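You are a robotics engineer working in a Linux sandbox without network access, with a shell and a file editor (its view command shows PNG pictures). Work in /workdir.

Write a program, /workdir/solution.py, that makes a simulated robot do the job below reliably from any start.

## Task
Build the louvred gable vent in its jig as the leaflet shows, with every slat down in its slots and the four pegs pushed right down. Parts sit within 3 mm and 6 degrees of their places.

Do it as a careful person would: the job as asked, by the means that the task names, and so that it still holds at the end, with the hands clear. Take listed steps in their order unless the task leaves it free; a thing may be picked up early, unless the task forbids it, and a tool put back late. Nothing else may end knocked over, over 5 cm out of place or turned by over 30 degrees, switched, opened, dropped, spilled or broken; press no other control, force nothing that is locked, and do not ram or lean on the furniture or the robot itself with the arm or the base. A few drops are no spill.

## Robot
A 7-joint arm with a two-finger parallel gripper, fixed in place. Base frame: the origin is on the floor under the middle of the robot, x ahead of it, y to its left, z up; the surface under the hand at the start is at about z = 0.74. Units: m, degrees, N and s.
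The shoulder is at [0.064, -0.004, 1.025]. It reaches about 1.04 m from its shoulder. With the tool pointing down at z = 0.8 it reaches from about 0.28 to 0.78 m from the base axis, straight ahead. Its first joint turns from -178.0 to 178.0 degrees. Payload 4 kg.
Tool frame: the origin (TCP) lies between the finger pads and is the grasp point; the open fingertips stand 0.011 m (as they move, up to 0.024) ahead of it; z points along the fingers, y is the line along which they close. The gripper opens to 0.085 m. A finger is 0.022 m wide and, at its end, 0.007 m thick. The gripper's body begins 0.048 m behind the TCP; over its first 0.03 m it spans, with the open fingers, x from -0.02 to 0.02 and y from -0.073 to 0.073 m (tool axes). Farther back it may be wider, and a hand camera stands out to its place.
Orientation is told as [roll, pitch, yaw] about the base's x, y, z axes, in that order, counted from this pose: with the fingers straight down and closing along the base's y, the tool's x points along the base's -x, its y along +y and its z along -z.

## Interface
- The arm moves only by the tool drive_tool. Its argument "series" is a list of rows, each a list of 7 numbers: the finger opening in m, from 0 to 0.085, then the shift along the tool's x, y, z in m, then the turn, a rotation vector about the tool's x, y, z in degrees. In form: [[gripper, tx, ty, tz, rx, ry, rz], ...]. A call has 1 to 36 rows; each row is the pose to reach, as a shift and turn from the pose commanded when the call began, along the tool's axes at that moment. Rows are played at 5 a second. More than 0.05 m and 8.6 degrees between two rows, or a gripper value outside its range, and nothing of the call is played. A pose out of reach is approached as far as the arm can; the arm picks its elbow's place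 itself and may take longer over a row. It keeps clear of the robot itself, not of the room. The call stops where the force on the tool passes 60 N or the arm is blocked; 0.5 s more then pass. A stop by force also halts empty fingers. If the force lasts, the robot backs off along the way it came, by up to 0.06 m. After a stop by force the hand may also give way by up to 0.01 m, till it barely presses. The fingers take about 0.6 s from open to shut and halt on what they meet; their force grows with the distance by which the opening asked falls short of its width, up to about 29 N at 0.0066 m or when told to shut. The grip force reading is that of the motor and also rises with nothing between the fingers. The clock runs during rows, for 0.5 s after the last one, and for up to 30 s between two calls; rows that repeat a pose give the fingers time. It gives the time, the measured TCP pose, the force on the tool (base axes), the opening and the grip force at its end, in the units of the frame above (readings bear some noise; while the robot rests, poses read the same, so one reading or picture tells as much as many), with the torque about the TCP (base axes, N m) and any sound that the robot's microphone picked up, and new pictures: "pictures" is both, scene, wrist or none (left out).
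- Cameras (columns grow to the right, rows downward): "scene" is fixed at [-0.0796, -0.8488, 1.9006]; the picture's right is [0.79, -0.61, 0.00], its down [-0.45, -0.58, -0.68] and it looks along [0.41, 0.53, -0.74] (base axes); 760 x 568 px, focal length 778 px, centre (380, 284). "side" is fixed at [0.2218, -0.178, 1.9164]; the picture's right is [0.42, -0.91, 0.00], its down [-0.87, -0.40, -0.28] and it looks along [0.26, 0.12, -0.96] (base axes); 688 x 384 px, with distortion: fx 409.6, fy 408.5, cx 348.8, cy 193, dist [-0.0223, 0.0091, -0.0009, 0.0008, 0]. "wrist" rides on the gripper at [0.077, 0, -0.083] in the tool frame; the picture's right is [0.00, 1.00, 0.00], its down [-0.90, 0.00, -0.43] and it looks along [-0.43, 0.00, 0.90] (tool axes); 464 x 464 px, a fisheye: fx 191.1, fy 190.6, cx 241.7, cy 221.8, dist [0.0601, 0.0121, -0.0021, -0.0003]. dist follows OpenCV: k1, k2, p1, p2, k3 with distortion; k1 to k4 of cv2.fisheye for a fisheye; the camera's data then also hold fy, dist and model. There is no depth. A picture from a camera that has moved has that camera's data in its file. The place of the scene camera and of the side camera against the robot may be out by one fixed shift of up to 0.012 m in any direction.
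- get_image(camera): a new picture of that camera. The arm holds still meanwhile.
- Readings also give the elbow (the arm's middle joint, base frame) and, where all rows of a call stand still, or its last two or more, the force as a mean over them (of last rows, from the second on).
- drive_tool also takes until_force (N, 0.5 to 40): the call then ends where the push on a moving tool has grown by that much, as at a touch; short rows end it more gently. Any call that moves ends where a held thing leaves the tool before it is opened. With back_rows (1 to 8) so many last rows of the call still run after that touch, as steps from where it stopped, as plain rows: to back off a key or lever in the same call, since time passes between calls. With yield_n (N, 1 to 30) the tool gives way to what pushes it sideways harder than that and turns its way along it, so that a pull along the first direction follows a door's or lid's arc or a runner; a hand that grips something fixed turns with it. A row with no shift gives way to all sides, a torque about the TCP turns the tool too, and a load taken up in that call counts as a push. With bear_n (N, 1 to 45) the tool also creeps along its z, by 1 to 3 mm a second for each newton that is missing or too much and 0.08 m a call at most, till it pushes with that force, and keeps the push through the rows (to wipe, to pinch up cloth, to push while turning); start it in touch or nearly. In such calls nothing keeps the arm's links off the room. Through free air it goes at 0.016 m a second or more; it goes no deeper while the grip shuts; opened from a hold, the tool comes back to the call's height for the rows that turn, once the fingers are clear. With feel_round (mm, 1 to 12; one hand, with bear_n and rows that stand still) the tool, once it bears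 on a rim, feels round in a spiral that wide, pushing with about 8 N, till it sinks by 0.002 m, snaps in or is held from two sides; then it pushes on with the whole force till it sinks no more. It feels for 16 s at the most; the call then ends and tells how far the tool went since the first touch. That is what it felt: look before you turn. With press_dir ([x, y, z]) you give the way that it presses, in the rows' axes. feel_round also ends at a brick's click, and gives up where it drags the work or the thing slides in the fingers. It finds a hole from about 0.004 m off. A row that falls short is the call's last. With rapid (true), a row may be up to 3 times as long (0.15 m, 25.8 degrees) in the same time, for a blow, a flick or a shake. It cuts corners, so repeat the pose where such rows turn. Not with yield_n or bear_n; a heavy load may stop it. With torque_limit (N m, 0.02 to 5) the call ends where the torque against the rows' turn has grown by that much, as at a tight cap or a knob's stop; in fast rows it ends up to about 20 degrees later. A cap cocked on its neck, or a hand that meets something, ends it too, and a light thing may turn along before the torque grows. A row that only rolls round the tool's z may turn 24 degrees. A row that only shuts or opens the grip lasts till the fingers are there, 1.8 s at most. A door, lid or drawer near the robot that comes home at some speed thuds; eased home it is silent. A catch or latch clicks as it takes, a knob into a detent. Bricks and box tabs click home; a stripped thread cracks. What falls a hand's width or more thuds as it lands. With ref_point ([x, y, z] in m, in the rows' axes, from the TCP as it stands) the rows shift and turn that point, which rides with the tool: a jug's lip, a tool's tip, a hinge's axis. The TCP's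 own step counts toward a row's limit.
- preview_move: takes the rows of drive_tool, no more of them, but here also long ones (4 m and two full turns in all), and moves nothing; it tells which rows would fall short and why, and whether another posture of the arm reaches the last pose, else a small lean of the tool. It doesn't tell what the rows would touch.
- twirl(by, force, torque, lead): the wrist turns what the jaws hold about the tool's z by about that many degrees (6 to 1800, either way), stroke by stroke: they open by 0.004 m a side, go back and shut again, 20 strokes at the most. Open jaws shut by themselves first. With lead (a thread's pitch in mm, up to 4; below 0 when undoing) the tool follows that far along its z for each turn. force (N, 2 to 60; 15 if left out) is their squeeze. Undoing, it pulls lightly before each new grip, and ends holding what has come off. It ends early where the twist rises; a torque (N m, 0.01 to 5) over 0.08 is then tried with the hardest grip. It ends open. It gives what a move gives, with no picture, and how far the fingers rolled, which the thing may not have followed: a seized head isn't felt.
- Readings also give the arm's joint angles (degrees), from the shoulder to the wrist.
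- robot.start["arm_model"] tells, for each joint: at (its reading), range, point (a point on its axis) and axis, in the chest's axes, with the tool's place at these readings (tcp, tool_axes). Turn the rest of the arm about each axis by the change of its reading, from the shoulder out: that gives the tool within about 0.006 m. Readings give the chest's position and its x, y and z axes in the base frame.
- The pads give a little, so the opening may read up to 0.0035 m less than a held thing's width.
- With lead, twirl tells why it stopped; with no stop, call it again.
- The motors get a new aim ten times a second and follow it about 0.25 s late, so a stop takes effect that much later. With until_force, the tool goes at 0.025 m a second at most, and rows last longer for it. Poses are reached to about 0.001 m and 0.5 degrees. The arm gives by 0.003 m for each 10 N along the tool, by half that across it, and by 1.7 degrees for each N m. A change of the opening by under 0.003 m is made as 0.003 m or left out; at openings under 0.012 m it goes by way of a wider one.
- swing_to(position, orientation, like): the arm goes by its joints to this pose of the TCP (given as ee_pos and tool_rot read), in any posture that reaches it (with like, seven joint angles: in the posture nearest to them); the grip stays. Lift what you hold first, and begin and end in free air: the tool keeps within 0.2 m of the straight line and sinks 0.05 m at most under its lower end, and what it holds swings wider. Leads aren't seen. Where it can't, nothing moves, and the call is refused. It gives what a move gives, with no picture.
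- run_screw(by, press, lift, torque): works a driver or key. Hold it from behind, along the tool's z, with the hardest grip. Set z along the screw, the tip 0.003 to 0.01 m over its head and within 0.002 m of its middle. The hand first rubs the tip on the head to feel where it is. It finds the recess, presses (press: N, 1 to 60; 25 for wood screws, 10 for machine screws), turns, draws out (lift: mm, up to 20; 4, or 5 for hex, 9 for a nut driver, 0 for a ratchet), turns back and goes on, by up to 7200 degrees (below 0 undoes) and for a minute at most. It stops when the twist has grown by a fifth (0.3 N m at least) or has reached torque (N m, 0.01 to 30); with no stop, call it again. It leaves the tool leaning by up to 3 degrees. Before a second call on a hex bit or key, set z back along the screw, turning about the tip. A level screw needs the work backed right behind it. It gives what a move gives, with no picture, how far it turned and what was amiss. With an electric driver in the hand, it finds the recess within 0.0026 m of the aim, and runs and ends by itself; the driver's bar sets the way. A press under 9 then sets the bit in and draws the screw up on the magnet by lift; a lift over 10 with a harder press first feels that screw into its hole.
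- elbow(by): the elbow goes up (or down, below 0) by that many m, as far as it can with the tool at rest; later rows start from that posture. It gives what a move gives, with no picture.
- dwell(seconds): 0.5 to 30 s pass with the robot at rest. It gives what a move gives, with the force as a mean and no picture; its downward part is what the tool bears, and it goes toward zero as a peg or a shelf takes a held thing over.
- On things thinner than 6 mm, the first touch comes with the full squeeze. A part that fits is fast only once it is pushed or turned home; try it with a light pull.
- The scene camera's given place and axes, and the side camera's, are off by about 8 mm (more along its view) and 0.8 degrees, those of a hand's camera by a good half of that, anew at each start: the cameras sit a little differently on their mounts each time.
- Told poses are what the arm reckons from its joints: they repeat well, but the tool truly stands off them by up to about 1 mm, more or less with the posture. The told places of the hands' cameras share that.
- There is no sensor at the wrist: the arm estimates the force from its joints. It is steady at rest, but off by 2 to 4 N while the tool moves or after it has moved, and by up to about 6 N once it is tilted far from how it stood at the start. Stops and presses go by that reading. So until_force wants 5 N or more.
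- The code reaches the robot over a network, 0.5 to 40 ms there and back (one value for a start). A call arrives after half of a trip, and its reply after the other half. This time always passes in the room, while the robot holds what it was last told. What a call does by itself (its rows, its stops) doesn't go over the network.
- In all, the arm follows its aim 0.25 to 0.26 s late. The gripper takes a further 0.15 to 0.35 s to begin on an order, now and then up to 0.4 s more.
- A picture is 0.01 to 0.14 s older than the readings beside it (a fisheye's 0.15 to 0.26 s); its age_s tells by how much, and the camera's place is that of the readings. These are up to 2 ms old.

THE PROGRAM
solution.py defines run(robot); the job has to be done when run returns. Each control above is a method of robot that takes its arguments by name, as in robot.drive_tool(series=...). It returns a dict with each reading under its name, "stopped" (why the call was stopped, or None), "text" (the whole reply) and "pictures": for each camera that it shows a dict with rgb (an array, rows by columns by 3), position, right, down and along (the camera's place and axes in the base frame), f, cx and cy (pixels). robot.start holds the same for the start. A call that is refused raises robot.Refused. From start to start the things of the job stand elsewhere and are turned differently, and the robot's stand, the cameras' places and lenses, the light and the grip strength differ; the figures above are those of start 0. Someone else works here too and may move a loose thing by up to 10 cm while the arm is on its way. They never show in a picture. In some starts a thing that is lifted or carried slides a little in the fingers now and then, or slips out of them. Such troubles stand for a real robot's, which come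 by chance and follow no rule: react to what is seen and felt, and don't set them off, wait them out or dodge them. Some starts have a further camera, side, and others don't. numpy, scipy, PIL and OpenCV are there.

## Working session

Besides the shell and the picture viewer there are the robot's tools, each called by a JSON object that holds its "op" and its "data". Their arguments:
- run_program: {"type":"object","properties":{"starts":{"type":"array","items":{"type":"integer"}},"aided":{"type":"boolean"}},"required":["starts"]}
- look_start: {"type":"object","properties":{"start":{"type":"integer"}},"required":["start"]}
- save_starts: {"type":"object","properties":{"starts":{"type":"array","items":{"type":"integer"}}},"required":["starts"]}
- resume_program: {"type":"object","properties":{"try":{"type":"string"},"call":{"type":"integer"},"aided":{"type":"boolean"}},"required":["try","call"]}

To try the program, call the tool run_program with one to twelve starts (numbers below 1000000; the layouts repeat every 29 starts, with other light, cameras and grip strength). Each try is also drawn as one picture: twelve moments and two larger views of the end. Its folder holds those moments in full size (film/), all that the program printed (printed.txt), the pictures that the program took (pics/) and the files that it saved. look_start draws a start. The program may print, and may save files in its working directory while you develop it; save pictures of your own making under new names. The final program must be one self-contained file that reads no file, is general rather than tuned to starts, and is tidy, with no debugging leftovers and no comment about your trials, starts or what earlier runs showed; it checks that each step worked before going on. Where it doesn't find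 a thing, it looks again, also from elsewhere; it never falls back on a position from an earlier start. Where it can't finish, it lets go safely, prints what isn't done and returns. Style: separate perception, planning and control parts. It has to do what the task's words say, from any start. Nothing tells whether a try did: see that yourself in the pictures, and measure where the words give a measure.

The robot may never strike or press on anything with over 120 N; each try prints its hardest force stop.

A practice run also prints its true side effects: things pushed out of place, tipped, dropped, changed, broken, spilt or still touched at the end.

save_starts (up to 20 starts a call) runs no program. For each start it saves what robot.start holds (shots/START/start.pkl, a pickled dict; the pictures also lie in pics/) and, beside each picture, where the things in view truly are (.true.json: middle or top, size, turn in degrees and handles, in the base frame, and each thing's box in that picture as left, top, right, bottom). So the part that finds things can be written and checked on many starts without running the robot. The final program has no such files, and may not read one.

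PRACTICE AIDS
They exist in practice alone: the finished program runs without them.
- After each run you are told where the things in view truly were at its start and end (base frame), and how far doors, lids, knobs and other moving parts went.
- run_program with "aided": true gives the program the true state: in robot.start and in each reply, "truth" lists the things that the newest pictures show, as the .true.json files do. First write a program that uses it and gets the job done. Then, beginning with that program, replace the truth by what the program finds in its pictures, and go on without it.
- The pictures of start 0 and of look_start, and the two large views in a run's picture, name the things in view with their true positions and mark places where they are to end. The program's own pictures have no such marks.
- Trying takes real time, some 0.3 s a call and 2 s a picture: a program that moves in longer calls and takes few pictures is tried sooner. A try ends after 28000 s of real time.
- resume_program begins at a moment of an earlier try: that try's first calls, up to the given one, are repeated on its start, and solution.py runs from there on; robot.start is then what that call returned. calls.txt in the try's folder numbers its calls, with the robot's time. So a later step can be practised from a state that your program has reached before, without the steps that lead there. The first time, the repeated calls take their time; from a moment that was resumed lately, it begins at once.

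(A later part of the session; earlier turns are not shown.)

```bash
cd /workdir; ls -la . src dev dev/src_v1; wc -l src/*.py; cat src/00*.py; cat src/10_models.py
```

```text
.:
total 108
drwxr-xr-x  9 agent agent  4096 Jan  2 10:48 .
drwxr-xr-x 22 root  root   4096 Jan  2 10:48 ..
drwxr-xr-x  4 agent agent  4096 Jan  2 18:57 dev
-rw-r--r--  1 agent agent   912 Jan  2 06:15 lay.py
drwxr-xr-x  2 agent agent  4096 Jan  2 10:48 pics
drwxr-xr-x 37 agent agent  4096 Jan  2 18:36 runs
drwxr-xr-x 31 agent agent  4096 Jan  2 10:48 shots
-rw-r--r--  1 agent agent 69324 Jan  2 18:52 solution.py
drwxr-xr-x  2 agent agent  4096 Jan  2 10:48 src
drwxr-xr-x  3 agent agent  4096 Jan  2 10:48 start0
drwxr-xr-x  2 agent agent  4096 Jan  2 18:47 v

dev:
total 244
drwxr-xr-x 4 agent agent  4096 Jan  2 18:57 .
drwxr-xr-x 9 agent agent  4096 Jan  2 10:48 ..
drwxr-xr-x 2 agent agent  4096 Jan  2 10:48 __pycache__
-rw-r--r-- 1 agent agent   341 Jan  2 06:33 build.py
-rw-r--r-- 1 agent agent   440 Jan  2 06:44 cal19.pkl
-rw-r--r-- 1 agent agent   440 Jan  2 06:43 cal3.pkl
-rw-r--r-- 1 agent agent   440 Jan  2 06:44 cal7.pkl
-rw-r--r-- 1 agent agent  1481 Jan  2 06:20 cam0.py
-rw-r--r-- 1 agent agent  6845 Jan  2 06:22 geo.py
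-rw-r--r-- 1 agent agent  1854 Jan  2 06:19 kin.py
-rw-r--r-- 1 agent agent   579 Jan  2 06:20 mont.py
-rw-r--r-- 1 agent agent   284 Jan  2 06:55 show.py
-rw-r--r-- 1 agent agent 67474 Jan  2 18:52 sol.py
drwxr-xr-x 2 agent agent  4096 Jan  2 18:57 src_v1
-rw-r--r-- 1 agent agent   943 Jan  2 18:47 sv.py
-rw-r--r-- 1 agent agent   700 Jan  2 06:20 t1.py
-rw-r--r-- 1 agent agent   918 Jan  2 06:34 t10.py
-rw-r--r-- 1 agent agent   209 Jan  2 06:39 t11.py
-rw-r--r-- 1 agent agent  1050 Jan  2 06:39 t12.py
-rw-r--r-- 1 agent agent  1056 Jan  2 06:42 t13.py
-rw-r--r-- 1 agent agent   362 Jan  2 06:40 t14.py
-rw-r--r-- 1 agent agent  2683 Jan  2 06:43 t15.py
-rw-r--r-- 1 agent agent  1175 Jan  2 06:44 t16.py
-rw-r--r-- 1 agent agent  2549 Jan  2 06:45 t17.py
-rw-r--r-- 1 agent agent  3583 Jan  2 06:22 t2.py
-rw-r--r-- 1 agent agent   530 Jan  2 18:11 t20.py
-rw-r--r-- 1 agent agent  1104 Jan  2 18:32 t21.py
-rw-r--r-- 1 agent agent   583 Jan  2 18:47 t22.py
-rw-r--r-- 1 agent agent   503 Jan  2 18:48 t23.py
-rw-r--r-- 1 agent agent   546 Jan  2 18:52 t24.py
-rw-r--r-- 1 agent agent   521 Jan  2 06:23 t3.py
-rw-r--r-- 1 agent agent  1269 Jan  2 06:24 t4.py
-rw-r--r-- 1 agent agent  1799 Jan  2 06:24 t5.py
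-rw-r--r-- 1 agent agent   792 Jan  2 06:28 t6.py
-rw-r--r-- 1 agent agent   263 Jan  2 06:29 t7.py
-rw-r--r-- 1 agent agent  1282 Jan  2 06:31 t8.py
-rw-r--r-- 1 agent agent  1673 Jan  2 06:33 t9.py
-rw-r--r-- 1 agent agent  1059 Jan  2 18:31 tr.py
-rw-r--r-- 1 agent agent  1250 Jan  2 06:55 viz.py
-rw-r--r-- 1 agent agent  1617 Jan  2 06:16 x_base.py
-rw-r--r-- 1 agent agent  1848 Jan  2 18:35 x_dev.py
-rw-r--r-- 1 agent agent  1065 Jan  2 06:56 x_land.py
-rw-r--r-- 1 agent agent   502 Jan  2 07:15 x_peg.py
-rw-r--r-- 1 agent agent  1718 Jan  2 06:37 x_survey.py

dev/src_v1:
total 84
drwxr-xr-x 2 agent agent  4096 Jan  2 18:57 .
drwxr-xr-x 4 agent agent  4096 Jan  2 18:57 ..
-rw-r--r-- 1 agent agent  2975 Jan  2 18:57 00_head.py
-rw-r--r-- 1 agent agent 11504 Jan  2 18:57 10_models.py
-rw-r--r-- 1 agent agent 18976 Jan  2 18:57 20_perception.py
-rw-r--r-- 1 agent agent  6332 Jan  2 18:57 25_finding.py
-rw-r--r-- 1 agent agent  7169 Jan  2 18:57 30_planning.py
-rw-r--r-- 1 agent agent  5778 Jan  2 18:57 35_plans.py
-rw-r--r-- 1 agent agent  3772 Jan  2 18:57 40_control.py
-rw-r--r-- 1 agent agent 10968 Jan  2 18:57 50_job.py

src:
total 96
drwxr-xr-x 2 agent agent  4096 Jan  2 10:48 .
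drwxr-xr-x 9 agent agent  4096 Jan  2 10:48 ..
-rw-r--r-- 1 agent agent  2994 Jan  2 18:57 00_head.py
-rw-r--r-- 1 agent agent 14236 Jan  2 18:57 10_models.py
-rw-r--r-- 1 agent agent 18594 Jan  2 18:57 20_perception.py
-rw-r--r-- 1 agent agent 10023 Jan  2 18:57 25_finding.py
-rw-r--r-- 1 agent agent  5424 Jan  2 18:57 30_planning.py
-rw-r--r-- 1 agent agent 10205 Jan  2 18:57 35_plans.py
-rw-r--r-- 1 agent agent  3772 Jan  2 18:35 40_control.py
-rw-r--r-- 1 agent agent 10968 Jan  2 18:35 50_job.py
  101 src/00_head.py
  295 src/10_models.py
  354 src/20_perception.py
  193 src/25_finding.py
  108 src/30_planning.py
  188 src/35_plans.py
   86 src/40_control.py
  221 src/50_job.py
 1546 total
"""Builds the louvred gable vent in its jig.

The file has five parts: geometry helpers, models of the kit, perception (edge fits in pictures of
the wrist camera), planning (kinematics, clearances, grasps), and control (arm moves and the job).
Lengths are in metres and angles in degrees, except in the part drawings, which are in millimetres.
"""
import collections
import functools
import itertools

import cv2
import numpy as np
from scipy.spatial import cKDTree
from scipy.spatial.transform import Rotation

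# ----------------------------------------------------------------------------------------------
# Geometry
# ----------------------------------------------------------------------------------------------

MM = 0.001
X, Y, Z = np.eye(3)
TOOL_DOWN = np.diag([-1.0, 1.0, -1.0, 1.0])


def shift(x=0.0, y=0.0, z=0.0):
    """The 4x4 pose of a pure shift."""
    pose = np.eye(4)
    pose[:3, 3] = x, y, z
    return pose


def turn(vector):
    """The 4x4 pose of a pure turn, given as a rotation vector in degrees."""
    pose = np.eye(4)
    angle = float(np.linalg.norm(vector))
    if angle > 1e-9:
        x, y, z = np.asarray(vector) / angle
        cross = np.array([[0, -z, y], [z, 0, -x], [-y, x, 0]])
        angle = np.radians(angle)
        pose[:3, :3] += np.sin(angle) * cross + (1 - np.cos(angle)) * cross @ cross
    return pose


def turn_about(vector, pivot):
    return shift(*pivot) @ turn(vector) @ shift(*-np.asarray(pivot))


def inverse(pose):
    result = np.eye(4)
    result[:3, :3] = pose[:3, :3].T
    result[:3, 3] = -pose[:3, :3].T @ pose[:3, 3]
    return result


def apply(pose, points):
    return np.asarray(points) @ pose[:3, :3].T + pose[:3, 3]


def rotation_vector(pose):
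    return Rotation.from_matrix(pose[:3, :3]).as_rotvec(degrees=True)


def angle_between(first, second):
    return float(np.linalg.norm(rotation_vector(inverse(first) @ second)))


def distance_between(first, second):
    return float(np.linalg.norm(first[:3, 3] - second[:3, 3]))


def blend(first, second, share):
    """The pose that lies the given share of the way from the first to the second."""
    step = inverse(first) @ second
    return first @ shift(*step[:3, 3] * share) @ turn(rotation_vector(step) * share)


def unit(vectors):
    return vectors / np.maximum(np.linalg.norm(vectors, axis=-1, keepdims=True), 1e-12)


def heading(vector):
    return float(np.degrees(np.arctan2(vector[1], vector[0])))


def pose_from_axes(position, x_axis, y_axis, z_axis):
    pose = shift(*position)
    pose[:3, :3] = Rotation.from_matrix(np.column_stack([x_axis, y_axis, z_axis])).as_matrix()
    return pose


def tool_pose(reading):
    """The pose of the tool in a reading of the robot."""
    pose = shift(*reading["ee_pos"])
    pose[:3, :3] = Rotation.from_euler("xyz", reading["tool_rot"], degrees=True).as_matrix()
    return pose @ TOOL_DOWN


def tool_angles(pose):
    return Rotation.from_matrix((pose @ TOOL_DOWN)[:3, :3]).as_euler("xyz", degrees=True)


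# ----------------------------------------------------------------------------------------------
# Models of the kit and of the hand
# ----------------------------------------------------------------------------------------------

TABLE_Z = 0.74
BOARD = 12.0            # thickness of the jig's board
JAMB_Y, RAIL_X = 77.0, 140.0    # places of jambs and rails, from the middle of the jig
SLOT_XS = -5.25 + 38.0 * (np.arange(6) - 2.5)     # where the slots cross a jamb's half height
SLOT_UP = unit(X + Z)   # the way out of a slot
HOLE = 6.4              # radius of the peg holes

# Spreads of what is known before a fit: shifts (m) and turns (degrees) along the parent's axes.
LYING = (0.02, 0.02, 0.0001, 0.01, 0.01, 10)
LEANING = (0.01, 0.01, 0.01, 10, 10, 10)
IN_RACK = (0.003, 0.003, 0.0002, 0.1, 0.1, 2)
IN_HOLE = (0.003, 0.003, 0.0002, 1, 1, 1)
SEATED = (0.0004, 0.0004, 0.00005, 0.01, 0.01, 0.15)
RELEASED = (0.002, 0.002, 0.002, 1, 1, 1)
MOUNTED = (0.01, 0.01, 0.01, 0.7, 0.7, 0.7)
PINCHED = (0.0003, 0.0001, 0.0001, 0.1, 0.1, 0.1)
SLIDDEN = (0.005, 0.0002, 0.005, 0.3, 5, 0.15)


def prism_edges(outline, axis, low, high):
    """Edges (start, end, normal, other normal) of an outline drawn out along an axis."""
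    def point(corner, height):
        return np.roll([height, corner[0], corner[1]], axis).astype(float)

    corners = np.array(outline, float)
    following = np.roll(corners, -1, axis=0)
    if np.sum(corners[:, 0] * following[:, 1] - corners[:, 1] * following[:, 0]) < 0:
        return prism_edges(outline[::-1], axis, low, high)
    normals = [unit(point((dy, -dx), 0)) for dx, dy in following - corners]
    along, edges = np.eye(3)[axis], []
    for k, (start, end) in enumerate(zip(corners, following)):
        edges += [(point(start, low), point(end, low), normals[k], -along),
                  (point(start, high), point(end, high), normals[k], along),
                  (point(start, low), point(start, high), normals[k], normals[k - 1])]
    return edges


def box_edges(low, high):
    outline = [(low[0], low[1]), (high[0], low[1]), (high[0], high[1]), (low[0], high[1])]
    return prism_edges(outline, 2, low[2], high[2])


def rim_edges(centre, radius, face, solid=False):
    """Short edges round a hole in a face, or round the end of a solid rod."""
    edges = []
    for angle in np.radians(np.arange(0, 360, 22.5)):
        out = np.cos(angle) * X + np.sin(angle) * Y
        middle, step = np.add(centre, radius * out), 0.1 * np.cross(Z, out)
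        edges.append((middle - step, middle + step, face, out if solid else face))
    return edges


def both_ends(low, high):
    """A box and its mirror image in x."""
    return [(low, high), ((-high[0], low[1], low[2]), (-low[0], high[1], high[2]))]


def box_frame(low, high):
    """Points along the twelve edges of a box."""
    steps = [np.linspace(a, b, 2 + int((b - a) / 0.012)) for a, b in zip(low, high)]
    grid = np.array(list(itertools.product(*steps)))
    return grid[np.sum((grid == low) | (grid == high), axis=1) >= 2]


def box_pieces(low, high):
    """The corners of the short pieces into which a box is cut to draw it through a fisheye."""
    cuts = [np.linspace(a, b, 2 + int((b - a) / 0.06)) for a, b in zip(low, high)]
    spans = itertools.product(*(zip(cut, cut[1:]) for cut in cuts))
    return [list(itertools.product(*span)) for span in spans]


class Shape:
    """A rigid thing as sampled edges, which pictures show, and boxes, which hide and collide."""

    def __init__(self, name, edges, boxes, spacing=3.0, lathe=(), colour="wood"):
        self.name, self.colour = name, colour
        self.lathe = np.array(lathe) * MM       # heights and radii, if it is round about z
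        self.boxes = np.array(boxes, float) * MM
        self.low, self.high = self.boxes[:, 0].min(axis=0), self.boxes[:, 1].max(axis=0)
        self.size = self.high - self.low
        self.corners = np.array(list(itertools.product(*zip(self.low, self.high))))
        rows = []
        for number, (start, end, normal, other) in enumerate(edges):
            length = np.linalg.norm(end - start)
            count = max(1, int((length - 3) / spacing))
            for place in np.linspace(2.5, length - 2.5, count) if count > 1 else [length / 2]:
                tangent = (end - start) / length
                rows.append([*(start + place * tangent) * MM, *tangent, *normal, *other, number])
        self.samples = np.array(rows).reshape(-1, 13)
        self.shell = np.vstack([box_frame(low, high) for low, high in self.boxes] + [self.boxes.mean(axis=1)])
        self.pieces = np.vstack([box_pieces(low, high) for low, high in self.boxes])

    def samples_from(self, eye):
        """Rows of point, tangent, two face normals and edge number, as seen from a point."""
        if not len(self.lathe):
            return self.samples
        front, rows = unit(eye * [1, 1, 0]), [self.samples]
        heights = np.arange(self.low[2] + 0.0015, self.high[2] - 0.003, 0.003)
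        radii = np.interp(heights, *self.lathe.T)
        lean = min(0.9, radii.max() / max(np.linalg.norm(eye[:2]), 1e-6))
        for side in (-1, 1):
            out = side * np.sqrt(1 - lean ** 2) * np.cross(Z, front) + lean * front
            rows += [[*(radius * out + height * Z), *Z, *front, *front, 100 + side]
                     for height, radius in zip(heights, radii)]
        return np.vstack(rows)


def jamb_shape(name, side):
    """A jamb, notches up, with its slots in the face that looks along side * y."""
    outline = [(-25, -164), (-25, 164), (25, 164), (25, 152.35), (0, 152.35), (0, 127.65),
               (25, 127.65), (25, -127.65), (0, -127.65), (0, -152.35), (25, -152.35), (25, -164)]
    edges = [edge for edge in prism_edges(outline, 1, -12, 12)
             if not np.allclose((edge[0] + edge[1]) / 2, (0, 12 * side, 25))]
    face, across, last = side * Y, np.cross(Y, SLOT_UP), -127.65
    for x in SLOT_XS:
        lip, middle = x + 16.3, np.array([x, 12 * side, 0])
        edges += [(np.array([last, 12 * side, 25]), np.array([lip, 12 * side, 25]), Z, face),
                  (np.array([lip, 4 * side, 25]), np.array([lip, 12 * side, 25]), Z, across),
                  (np.array([lip, 4 * side, 25]), np.array([lip + 15, 4 * side, 25]), Z, face)]
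        for wall in (-4.25 * across, 4.25 * across):
            edges.append((middle + wall - 25 * SLOT_UP, middle + wall + 20 * SLOT_UP, face, face))
        last = lip + 18
    for x in (-RAIL_X, RAIL_X):
        edges += rim_edges((x, 0, 0), HOLE - 0.2, Z) + rim_edges((x, 0, -25), HOLE - 0.2, -Z)
    boxes = [((-164, -12, -25), (164, 12, 0)), ((-127.65, -12, -25), (127.65, 12, 25))]
    return Shape(name, edges, boxes + both_ends((152.35, -12, -25), (164, 12, 25)), colour="red")


def rail_shape():
    outline = [(25, -100.6), (25, 100.6), (-25, 100.6), (-25, 89.5), (0.5, 89.5), (0.5, 64.3),
               (-25, 64.3), (-25, -64.3), (0.5, -64.3), (0.5, -89.5), (-25, -89.5), (-25, -100.6)]
    edges = prism_edges(outline, 1, -11.92, 11.92)
    for x in (-JAMB_Y, JAMB_Y):
        edges += rim_edges((x, 0, 25), HOLE + 0.1, Z) + rim_edges((x, 0, 0.5), HOLE + 0.1, -Z)
    boxes = [((-100.6, -12, 0.5), (100.6, 12, 25)), ((-64.3, -12, -25), (64.3, 12, 25))]
    return Shape("rail", edges, boxes + both_ends((89.5, -12, -25), (100.6, 12, 25)))


def strip_shape():
    edges = box_edges((-157.8, -15.85, -7.5), (157.8, 15.85, 7.5))
    for x, side in itertools.product((-RAIL_X, RAIL_X), (-1, 1)):
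        edges += rim_edges((x, 0, 7.5 * side), HOLE + 0.1, side * Z)
    return Shape("cover strip", edges, [((-158, -16, -7.5), (158, 16, 7.5))])


def slat_shape():
    outline = [(-27.6, -69), (-27.6, 69), (-24.6, 71.7), (24.6, 71.7), (27.6, 69), (27.6, -69),
               (24.6, -71.7), (-24.6, -71.7)]
    boxes = [((-69, -4, -28), (69, 4, 28)), ((-72, -4, -25), (72, 4, 25))]
    return Shape("slat", prism_edges(outline, 1, -3.7, 3.7), boxes)


def peg_shape():
    """A peg with its pointed end down."""
    edges = rim_edges((0, 0, 42.2), 5.3, Z, solid=True) + rim_edges((0, 0, -42.5), 3, -Z, solid=True)
    boxes = [((-4.2, -4.2, -37), (4.2, 4.2, 42.5)), ((-6, -0.5, -31), (6, 0.5, 41)),
             ((-0.5, -6, -31), (0.5, 6, 41)), ((-2.1, -2.1, -42.5), (2.1, 2.1, -37))]
    return Shape("peg", edges, boxes, lathe=[(-42.5, 3), (-31, 6), (42.5, 6)])


def block_shape(name, size, spacing=3.0):
    half = np.array(size) / 2
    return Shape(name, box_edges(-half, half), [(-half, half)], spacing)


def jig_shape():
    """The board with its four pockets; the origin is on the table under its middle."""
    board = ((-181.7, -105.8, 0), (181.7, 105.8, BOARD))
    edges, boxes = [edge for edge in box_edges(*board) if edge[0][2] + edge[1][2] > BOARD], [board]
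    top = BOARD + 13.7
    for y in (-JAMB_Y, JAMB_Y):
        outline = [(153.2, y - 24.8), (179.8, y - 24.8), (179.8, y + 24.8), (153.2, y + 24.8),
                   (153.2, y + 12.65), (164.65, y + 12.65), (164.65, y - 12.65), (153.2, y - 12.65)]
        for end in (-1, 1):
            pocket = prism_edges([(end * a, b) for a, b in outline], 2, BOARD, top)
            edges += [edge for edge in pocket if edge[0][2] + edge[1][2] > 2 * BOARD]
        boxes += (both_ends((153.2, y - 24.8, BOARD), (179.8, y - 12.65, top))
                  + both_ends((153.2, y + 12.65, BOARD), (179.8, y + 24.8, top))
                  + both_ends((164.65, y - 24.8, BOARD), (179.8, y + 24.8, top)))
    return Shape("jig", edges, boxes)


def fingertip(opening):
    """How far the fingertips stand ahead of the TCP."""
    return float(np.sqrt(0.0572 ** 2 - (opening / 2 - 0.005) ** 2) - 0.0335)


def hand_boxes(opening):
    """Boxes that hold the fingers, the gripper's body and the wrist, in the tool frame."""
    half, tip = opening / 2 / MM, fingertip(opening) / MM
    finger = [((-11.5, half, tip - 14), (11.5, half + 7.5, tip)),
              ((-11.5, half, tip - 39), (11.5, half + 14, tip - 14)),
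              ((-16, half + 1, tip - 46), (16, half + 25, tip - 36)),
              ((-20, half * 0.75, -62), (20, half + 33, tip - 44))]
    mirrored = [((low[0], -high[1], low[2]), (high[0], -low[1], high[2])) for low, high in finger]
    body = [((-20, -66 - half / 6, -95), (20, 66 + half / 6, -54)),
            ((-38, -43, -150), (38, 43, -64)), ((-48, -48, -340), (48, 48, -150))]
    return finger + mirrored + body


@functools.lru_cache(maxsize=None)
def hand_shape(opening):
    camera = [((55, -25, -125), (102, 25, -72)), ((35, -48, -210), (100, 48, -125))]
    return Shape("hand", [], hand_boxes(opening) + camera)


CAMERA_MOUNT = pose_from_axes((0.07633, -0.0003, -0.08384), Y, (-0.9025, 0, -0.4307),
                              (-0.4307, 0, 0.9025))

JIG, RAIL, STRIP, SLAT, PEG = jig_shape(), rail_shape(), strip_shape(), slat_shape(), peg_shape()
BACK_JAMB, FRONT_JAMB = jamb_shape("back jamb", -1), jamb_shape("front jamb", 1)
PEG_BLOCK = block_shape("peg block", (148, 40, 32))
SLAT_RACK = block_shape("slat rack", (90, 214, 26))
LEAFLET = block_shape("leaflet", (420, 297, 1), spacing=12.0)
LEAFLET_LEAN = shift(z=0.004) @ turn(58 * X) @ shift(y=0.1485)     # from the middle of its foot
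BACK_SEAT = shift(0, JAMB_Y * MM, (BOARD + 25) * MM)


class Body:
    """A thing at a pose: in the base frame, or in the tool frame while it is held."""

    def __init__(self, shape, pose, freedom=LYING, held=False):
        self.shape, self.pose, self.freedom, self.held = shape, pose, freedom, held
        self.holder = None      # the rack or block in which it stands
        self.astray = False     # whether it has been dropped, or left short of its seat

    @property
    def centre(self):
        return self.pose[:3, 3]

    @property
    def lowest(self):
        return float(apply(self.pose, self.shape.shell)[:, 2].min())

    @property
    def highest(self):
        return float(apply(self.pose, self.shape.shell)[:, 2].max())


def resting(shape, attitude=np.eye(4), x=0.0, y=0.0, z=0.0, freedom=LYING):
    """A body on a level surface, at a place given in millimetres."""
    return Body(shape, shift(x * MM, y * MM, z * MM - Body(shape, attitude).lowest) @ attitude, freedom)


def placed(group, frame):
    return [Body(body.shape, frame @ body.pose, body.freedom) for body in group]


def on_table(x, y, angle):
    return shift(x, y, TABLE_Z) @ turn(angle * Z)


def distances_to_boxes(points, boxes):
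    outside = np.maximum(boxes[:, None, 0] - points, points - boxes[:, None, 1])
    return np.linalg.norm(np.maximum(outside, 0), axis=2) + np.minimum(outside.max(axis=2), 0)


def gap(first, second, enough):
    """The distance between two bodies, told no higher than what is enough."""
    least = enough
    for one, other in ((first, second), (second, first)):
        points = apply(inverse(other.pose) @ one.pose, one.shape.shell)
        near = ((points > other.shape.low - enough) & (points < other.shape.high + enough)).all(axis=1)
        if near.any():
            least = min(least, distances_to_boxes(points[near], other.shape.boxes).min())
    return float(least)


def clearance(body, obstacles, enough=0.05):
    """The least distance from a body to the obstacles."""
    corners = apply(body.pose, body.shape.corners)
    low, high = corners.min(axis=0) - enough, corners.max(axis=0) + enough
    least = enough
    for other in obstacles:
        corners = apply(other.pose, other.shape.corners)
        if (corners.min(axis=0) < high).all() and (corners.max(axis=0) > low).all():
            least = min(least, gap(body, other, enough))
    return least


UPRIGHT, ON_SIDE, TIP_AHEAD = np.eye(4), turn(90 * X), turn(-90 * Y)
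FALLEN = {FRONT_JAMB: [ON_SIDE, inverse(ON_SIDE)], RAIL: [ON_SIDE], STRIP: [], SLAT: [ON_SIDE], PEG: [TIP_AHEAD]}

# The kit as it is laid out: groups of bodies, each with the one that rests on the table first.
JIG_GROUP = [Body(JIG, np.eye(4)), Body(BACK_JAMB, BACK_SEAT)]
KIT = [[resting(FRONT_JAMB)],
       [resting(SLAT_RACK)] + [resting(SLAT, y=y, z=8, freedom=IN_RACK) for y in range(-90, 91, 36)],
       [resting(PEG_BLOCK)] + [resting(PEG, x=x, z=8, freedom=IN_HOLE) for x in range(-54, 55, 36)],
       [resting(STRIP)], [resting(RAIL)], [resting(STRIP)], [resting(RAIL)]]
```

```bash
cd /workdir; cat src/20_perception.py
```

```text
# ----------------------------------------------------------------------------------------------
# Perception
# ----------------------------------------------------------------------------------------------

FIELD_RADIUS = 224      # of the fisheye's picture, in pixels
FIELD_ROWS = 336        # below this row the picture shows only the hand
TONE = 1.6              # edges lie truest in pictures raised to this power
PROFILE = np.arange(-12, 12.01, 0.5)


def hidden_by(boxes, points, eye):
    """Which points some box hides from the eye; all in the boxes' frame."""
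    rays = eye - points
    rays[np.abs(rays) < 1e-9] = 1e-9
    near = (boxes[:, None, 0] + 0.0006 - points) / rays
    far = (boxes[:, None, 1] - 0.0006 - points) / rays
    enter, leave = np.minimum(near, far).max(axis=2), np.maximum(near, far).min(axis=2)
    return ((enter < leave) & (leave > 0) & (enter < 1)).any(axis=0)


class Eye:
    """The wrist camera's true place on its mount and its colour cast; shared by all its pictures."""

    def __init__(self):
        self.pose, self.cast = CAMERA_MOUNT.copy(), np.zeros(3)

    def balance(self, views):
        """Takes the cast from the table, the coolest large surface in the views."""
        logs = np.vstack([view.logs[view.area > 0] for view in views])
        logs = logs[(logs[:, 1] > np.median(logs[:, 1])) & (logs.max(axis=1) < np.log(250))]
        warmth = logs[:, 0] - logs[:, 2]
        cool = logs[warmth < np.percentile(warmth, 30)]
        self.cast = np.median(cool - cool[:, 1:2], axis=0)


class View:
    """A picture of the wrist camera, with the pose from which it was taken."""

    def __init__(self, picture, opening, eye):
        self.rgb, self.opening, self.eye = picture["rgb"][:FIELD_ROWS].copy(), opening, eye
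        self.focal = np.array([picture["f"], picture["fy"]])
        self.middle = np.array([picture["cx"], picture["cy"]])
        self.distortion = np.asarray(picture["dist"])
        told = pose_from_axes(*(picture[key] for key in ("position", "right", "down", "along")))
        self.told_tool = told @ inverse(CAMERA_MOUNT)
        self.slack = np.eye(4)      # true tool pose against the told one
        self.toned = (255 * (self.rgb / 255.0) ** TONE).astype(np.float32)
        self.logs = np.log(cv2.GaussianBlur(self.rgb.astype(np.float32), (0, 0), 0.7) + 10)
        self.area = self.open_area()

    @property
    def tool(self):
        return self.told_tool @ self.slack

    @property
    def camera(self):
        return self.tool @ self.eye.pose

    def pose_of(self, body):
        return self.tool @ body.pose if body.held else body.pose

    def pixels(self, points, camera=None):
        local = apply(inverse(self.camera if camera is None else camera), points)
        radius = np.hypot(local[..., 0], local[..., 1]) + 1e-12
        angle = np.minimum(np.arctan2(radius, local[..., 2]), 1.5)
        scale = angle * np.polyval([*self.distortion[::-1], 1], angle ** 2) / radius
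        return self.middle + self.focal * local[..., :2] * scale[..., None]

    def open_area(self):
        """A mask of the pixels that show the room rather than the hand or the lens's rim."""
        mask = np.zeros(self.rgb.shape[:2], np.uint8)
        cv2.circle(mask, tuple(int(v) for v in self.middle), FIELD_RADIUS, 1, -1)
        mask[:3] = mask[-3:] = mask[:, :3] = mask[:, -3:] = 0
        steps = np.array(list(itertools.product((0, 0.5, 1), repeat=3)))
        for low, high in np.array(hand_boxes(self.opening)[:-1]) * MM:
            low = np.maximum(low, (-1, -1, -0.085))
            points = self.pixels(low + steps * (high - low), self.eye.pose)
            hull = cv2.convexHull(np.round(points).astype(np.int32))
            cv2.fillConvexPoly(mask, hull, 0)
        return cv2.erode(mask, np.ones((5, 5), np.uint8))

    def colours(self):
        """How much each pixel looks like wood of any kind, and like red wood, from 0 to 1."""
        red, green, blue = np.moveaxis(self.logs - self.eye.cast, -1, 0)
        glare = 0.1 * np.clip((self.logs[..., 0] - np.log(245)) * 12, 0, 1)
        levels = {"wood": red - blue + glare - 0.1, "red": red - green + glare - 0.24}
        return {name: np.clip(level / 0.1, 0, 1).astype(np.float32) for name, level in levels.items()}

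    def silhouette(self, bodies):
        mask = np.zeros(self.area.shape, np.uint8)
        for body in bodies:
            for corners in self.pixels(apply(self.pose_of(body), body.shape.pieces)):
                cv2.fillConvexPoly(mask, cv2.convexHull(np.round(corners).astype(np.int32)), 1)
        return mask

    def look_up(self, image, pixels, method=cv2.INTER_LINEAR):
        grid = pixels.astype(np.float32)
        if grid.ndim == 2:
            return self.look_up(image, grid[:, None], method)[:, 0] if len(grid) else image[:0, 0]
        return cv2.remap(image, grid[..., 0], grid[..., 1], method)

    def edge_peaks(self, pixels, normals):
        """Offsets along the normals at which edges show, and their strengths from 0 to 1."""
        line = pixels[:, None] + PROFILE[:, None] * normals[:, None]
        aside = normals[:, None, ::-1] * [-0.8, 0.8]
        profile = sum(self.look_up(self.toned, line + k * aside, cv2.INTER_CUBIC) for k in (-1, 0, 1)) / 3
        slope = np.linalg.norm(profile[:, 2:] - profile[:, :-2], axis=2)
        before, here, after = slope[:, :-2], slope[:, 1:-1], slope[:, 2:]
        offsets = PROFILE[2:-2] + 0.25 * (before - after) / np.minimum(before - 2 * here + after, -1e-6)
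        grain = 1.0 + 0.22 * np.sqrt(np.maximum(profile[:, 2:-2].mean(axis=2), 0))
        excess = np.maximum(here / grain - 1, 0) * ((here > before) & (here >= after))
        return offsets, excess / (excess + 3)


class Sighting:
    """The edge samples of a body that a view can show, and where they fall in it."""

    def __init__(self, view, body, others, reach):
        pose, eye = view.pose_of(body), view.camera[:3, 3]
        local_eye = apply(inverse(pose), eye)
        rows = body.shape.samples_from(local_eye)
        rays = unit(local_eye - rows[:, :3])
        facing = np.maximum(np.sum(rays * rows[:, 6:9], axis=1), np.sum(rays * rows[:, 9:12], axis=1))
        rows = rows[(facing > 0.12) & (np.linalg.norm(local_eye - rows[:, :3], axis=1) < reach)]
        points = apply(pose, rows[:, :3])
        keep = view.look_up(view.area, view.pixels(points), cv2.INTER_NEAREST) > 0
        for other in others:
            if keep.any() and lies_between(view.pose_of(other), other.shape, points[keep], eye):
                back = inverse(view.pose_of(other))
                keep[keep] = ~hidden_by(other.shape.boxes, apply(back, points[keep]), apply(back, eye))
        self.body, self.rows, self.points = body, rows[keep], points[keep]
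        self.pixels = view.pixels(self.points)
        step = view.pixels(self.points + MM * self.rows[:, 3:6] @ pose[:3, :3].T) - self.pixels
        self.normals = unit(step)[:, ::-1] * [-1, 1]
        self.weights = np.minimum(1, np.linalg.norm(step, axis=1))
        self.crowded = np.zeros(len(self.points), bool)

    def match(self, view, window):
        """Offsets of the likeliest edges within about a window of pixels, and their strengths."""
        if not len(self.pixels):
            return np.zeros(0), np.zeros(0)
        offsets, strengths = view.edge_peaks(self.pixels, self.normals)
        chances = strengths * np.exp(-0.5 * (offsets / window) ** 2)
        best = np.arange(len(chances)), chances.argmax(axis=1)
        return offsets[best], strengths[best] * (chances[best] > 1e-3)


def lies_between(pose, shape, points, eye):
    """A quick test whether a shape can stand between some points and the eye at all."""
    corners = apply(pose, shape.corners)
    low, high = corners.min(axis=0), corners.max(axis=0)
    if eye[2] > high[2] > points[:, 2].min():
        share = np.maximum(high[2] - points[:, 2:], 0) / np.maximum(eye[2] - points[:, 2:], 1e-6)
        span = np.vstack([points, points + share * (eye - points)])
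    else:
        span = np.vstack([points, eye])
    return bool((span.min(axis=0) < high).all() and (span.max(axis=0) > low).all()
                and points[:, 2].min() < high[2])


def mark_crowded(sightings):
    """Marks samples with a parallel edge so near in the picture that the two run together."""
    pixels, normals, points = (np.vstack([getattr(s, key) for s in sightings])
                               for key in ("pixels", "normals", "points"))
    edges = np.concatenate([s.rows[:, 12] + 1000 * k for k, s in enumerate(sightings)])
    a, b = cKDTree(pixels).query_pairs(4.0, output_type="ndarray").T
    gap = np.abs(np.sum((pixels[a] - pixels[b]) * normals[a], axis=1))
    close = ((edges[a] != edges[b]) & (np.abs(np.sum(normals[a] * normals[b], axis=1)) > 0.97)
             & (gap < 3) & (gap > 0.25))
    crowded = np.zeros(len(pixels), bool)
    crowded[a[close]] = crowded[b[close]] = True
    for sighting, marks in zip(sightings, np.split(crowded, np.cumsum([len(s.pixels) for s in sightings]))):
        sighting.crowded = marks


class Unknown:
    """A pose that a fit may change, by a shift and a turn about a pivot in its parent's frame."""

    def __init__(self, owner, spread, attribute="pose", pivot=None, expected=None):
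        self.owner, self.attribute = owner, attribute
        self.expected = getattr(owner, attribute).copy() if expected is None else expected
        self.pivot = self.expected[:3, 3].copy() if pivot is None else np.asarray(pivot, float)
        self.stiffness = 1 / np.square(spread)

    def change(self):
        """The shift and turn that lead from the expected pose to the present one."""
        motion = getattr(self.owner, self.attribute) @ inverse(self.expected)
        return np.r_[apply(motion, self.pivot) - self.pivot, rotation_vector(motion)]

    def step(self, twist):
        motion = shift(*twist[:3]) @ turn_about(twist[3:], self.pivot)
        setattr(self.owner, self.attribute, motion @ getattr(self.owner, self.attribute))

    def jacobian(self, parent, points, gradients):
        """Pixel offsets per unit of twist, for points that ride with this pose."""
        local, pull = apply(inverse(parent), points), gradients @ parent[:3, :3]
        return np.hstack([pull, np.radians(np.cross(local - self.pivot, pull))])


def fit(views, unknowns, shown, others=(), windows=(4, 3, 2, 1.5, 1, 0.8), reach=0.6):
    """Moves the unknown poses till the edges of the shown bodies lie on edges in the views."""
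    slots = {id(u.owner): (slice(6 * k, 6 * k + 6), u) for k, u in enumerate(unknowns)}
    everything = list(shown) + [body for body in others if body not in shown]
    for window in windows:
        stiffness = np.concatenate([u.stiffness for u in unknowns])
        matrix = np.diag(stiffness)
        vector = -stiffness * np.concatenate([u.change() for u in unknowns])
        for view in views:
            sightings = [Sighting(view, body, everything, reach) for body in shown]
            mark_crowded(sightings)
            for seen in sightings:
                offsets, strengths = seen.match(view, window)
                weights = strengths * seen.weights / (1 + (offsets / (0.6 * window)) ** 2)
                weights *= np.where(seen.crowded, 0.5 if window > 1.5 else 0.05, 1) * 4 / window ** 2
                gradients = np.column_stack([
                    np.sum((view.pixels(seen.points + 1e-4 * axis) - seen.pixels) * seen.normals, axis=1)
                    for axis in (X, Y, Z)]) / 1e-4
                movers = [(seen.body, view.tool if seen.body.held else np.eye(4), 1), (view.eye, view.tool, -1)]
                if not seen.body.held:
                    movers.append((view, view.told_tool, -1))
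                jacobian = np.zeros((len(offsets), len(vector)))
                for owner, parent, sign in movers:
                    if id(owner) in slots:
                        columns, unknown = slots[id(owner)]
                        jacobian[:, columns] = sign * unknown.jacobian(parent, seen.points, gradients)
                matrix += jacobian.T @ (jacobian * weights[:, None])
                vector += jacobian.T @ (weights * offsets)
        for unknown, twist in zip(unknowns, np.linalg.solve(matrix, vector).reshape(-1, 6)):
            unknown.step(twist)
    return np.sqrt(np.diag(np.linalg.inv(matrix))).reshape(-1, 6)


def slack_of(view, spread=0.0003):
    """The small error of the told tool pose in one view, as an unknown."""
    return Unknown(view, [spread] * 3 + [spread * 150] * 3, "slack", (0, 0, 0), np.eye(4))


def edge_support(views, body, others=(), reach=0.6, within=1.0):
    """How well edges in the views bear out a body, both along and across its length: 0 to 1."""
    found, sought = np.zeros(2), np.zeros(2)
    length = np.argmax(body.shape.size)
    for view in views:
        seen = Sighting(view, body, [body, *others], reach)
        offsets, strengths = seen.match(view, within)
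        upward = view.pose_of(body)[2, :3]
        on_top = np.maximum(seen.rows[:, 6:9] @ upward, seen.rows[:, 9:12] @ upward) > 0.5
        weights = seen.weights * np.where(on_top, 1, 0.3)
        across = (np.abs(seen.rows[:, 3 + length]) < 0.9).astype(int)
        hits = np.minimum(1, 2.5 * strengths) * (np.abs(offsets) < within)
        found += np.bincount(across, weights * hits, 2)
        sought += np.bincount(across, weights, 2)
    return float(np.sqrt(np.prod((found + 0.6) / (sought + 2))))


def colour_support(views, body, others=()):
    """How well a body's colour fills its outline in the views, and ends there: 0 to 1."""
    found, sought = np.zeros(2), np.zeros(2)
    for view in views:
        inside, level = view.silhouette([body]), view.colours[body.shape.colour]
        near, far = (cv2.dilate(inside, np.ones((size, size), np.uint8)) for size in (3, 9))
        around = (far > near) & (cv2.dilate(view.silhouette(others), np.ones((3, 3), np.uint8)) == 0)
        for k, (mask, value) in enumerate(((inside > 0, level), (around, 1 - level))):
            mask &= view.area > 0
            found[k] += value[mask].sum()
            sought[k] += mask.sum()
    fill, rim = (found + [0, 10]) / (sought + [30, 10])
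    return float(fill * (1 + rim) / 2)


def overlap(views, bodies, colour):
    """Pixels of a colour within the outline of some bodies, less those of other colours."""
    total = 0.0
    for view in views:
        levels = view.colours[colour][(view.silhouette(bodies) & view.area) > 0]
        total += 2 * levels.sum() - len(levels)
    return total


def climb(score, steps, halvings=3):
    """The numbers, starting from zeros, at which a score is highest; by steps that shrink."""
    steps = np.diag(np.asarray(steps, float))
    place = np.zeros(len(steps))
    best = score(place)
    for _ in range(halvings + 1):
        for _ in range(6):
            before = best
            for step in np.vstack([steps, -steps]):
                value = score(place + step)
                if value > best:
                    best, place = value, place + step
            if best == before:
                break
        steps /= 2
    score(place)
    return place


class PlaneMap:
    """Edges and one colour of several views, laid over each other on a level plane."""

    def __init__(self, views, colour, height, middle, radius, cell):
        self.middle, self.cell = np.asarray(middle[:2]), cell
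        steps = np.arange(-int(radius / cell), int(radius / cell) + 1) * cell
        xs, ys = np.meshgrid(steps + middle[0], steps + middle[1])
        points = np.stack([xs, ys, np.full_like(xs, height)], axis=-1)
        total, weight = np.zeros(xs.shape + (3,), np.float32), np.full(xs.shape, 1e-6, np.float32)
        for view in views:
            pixels = view.pixels(points)
            rays = points - view.camera[:3, 3]
            lengths = np.linalg.norm(rays, axis=-1)
            share = view.look_up(view.area, pixels, cv2.INTER_NEAREST) * (rays[..., 2] / lengths ** 2) ** 4
            logs = view.look_up(view.logs, pixels)
            dx, dy = (cv2.Sobel(logs, cv2.CV_32F, *order) / 8 for order in ((1, 0), (0, 1)))
            stretch = np.sum(dx * dx - dy * dy, axis=-1), np.sum(2 * dx * dy, axis=-1)
            size = np.hypot(*stretch) + 1e-9
            slope = np.sqrt(size) * lengths / (view.focal[0] * cell)
            strength = slope / (slope + 0.1) / size
            layers = stretch[0] * strength, stretch[1] * strength, view.look_up(view.colours[colour], pixels)
            total += np.stack(layers, -1) * share[..., None]
            weight += share
        self.layers = total / weight[..., None]

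    def rectangles(self, length, width, count):
        """The likeliest places (x, y, heading) of a rectangle of the map's colour."""
        size = len(self.layers)
        long, wide = length / self.cell, width / self.cell
        best, best_angle = np.zeros((size, size), np.float32), np.zeros((size, size), np.float32)
        for angle in np.linspace(0, 180, int(long * 0.8), endpoint=False):
            double = np.radians(2 * angle)
            ends = self.layers[..., 0] * np.cos(double) + self.layers[..., 1] * np.sin(double)
            spin = cv2.getRotationMatrix2D(((size - 1) / 2,) * 2, angle, 1)
            ends, fill = (cv2.warpAffine(layer.astype(np.float32), spin, (size, size))
                          for layer in (ends, self.layers[..., 2]))
            score = cv2.blur(fill, (odd(long - 2), odd(wide - 2))) ** 4
            for layer, dx, dy in ((cv2.blur(-ends, (odd(long - 2), 1)), 0, wide / 2),
                                  (cv2.blur(ends, (1, odd(wide - 2))), long / 2, 0),
                                  (1.2 - cv2.blur(fill, (3, odd(wide - 2))), long / 2 + 2.5, 0)):
                layer = np.sqrt(np.maximum(layer, 0.02))
                for sign in (-1, 1):
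                    score *= cv2.warpAffine(layer, np.float32([[1, 0, sign * dx], [0, 1, sign * dy]]), (size, size))
            score = cv2.warpAffine(score, spin, (size, size), flags=cv2.INTER_LINEAR | cv2.WARP_INVERSE_MAP)
            best_angle[score > best] = angle
            best = np.maximum(best, score)
        rows, columns = np.nonzero((best == cv2.dilate(best, np.ones((7, 7), np.uint8))) & (best > 0.002))
        order = np.argsort(-best[rows, columns])[:count]
        return [(*(self.middle + (np.array([c, r]) - (size - 1) / 2) * self.cell), float(best_angle[r, c]))
                for r, c in zip(rows[order], columns[order])]


def odd(number):
    return max(1, int(number) // 2 * 2 + 1)
```

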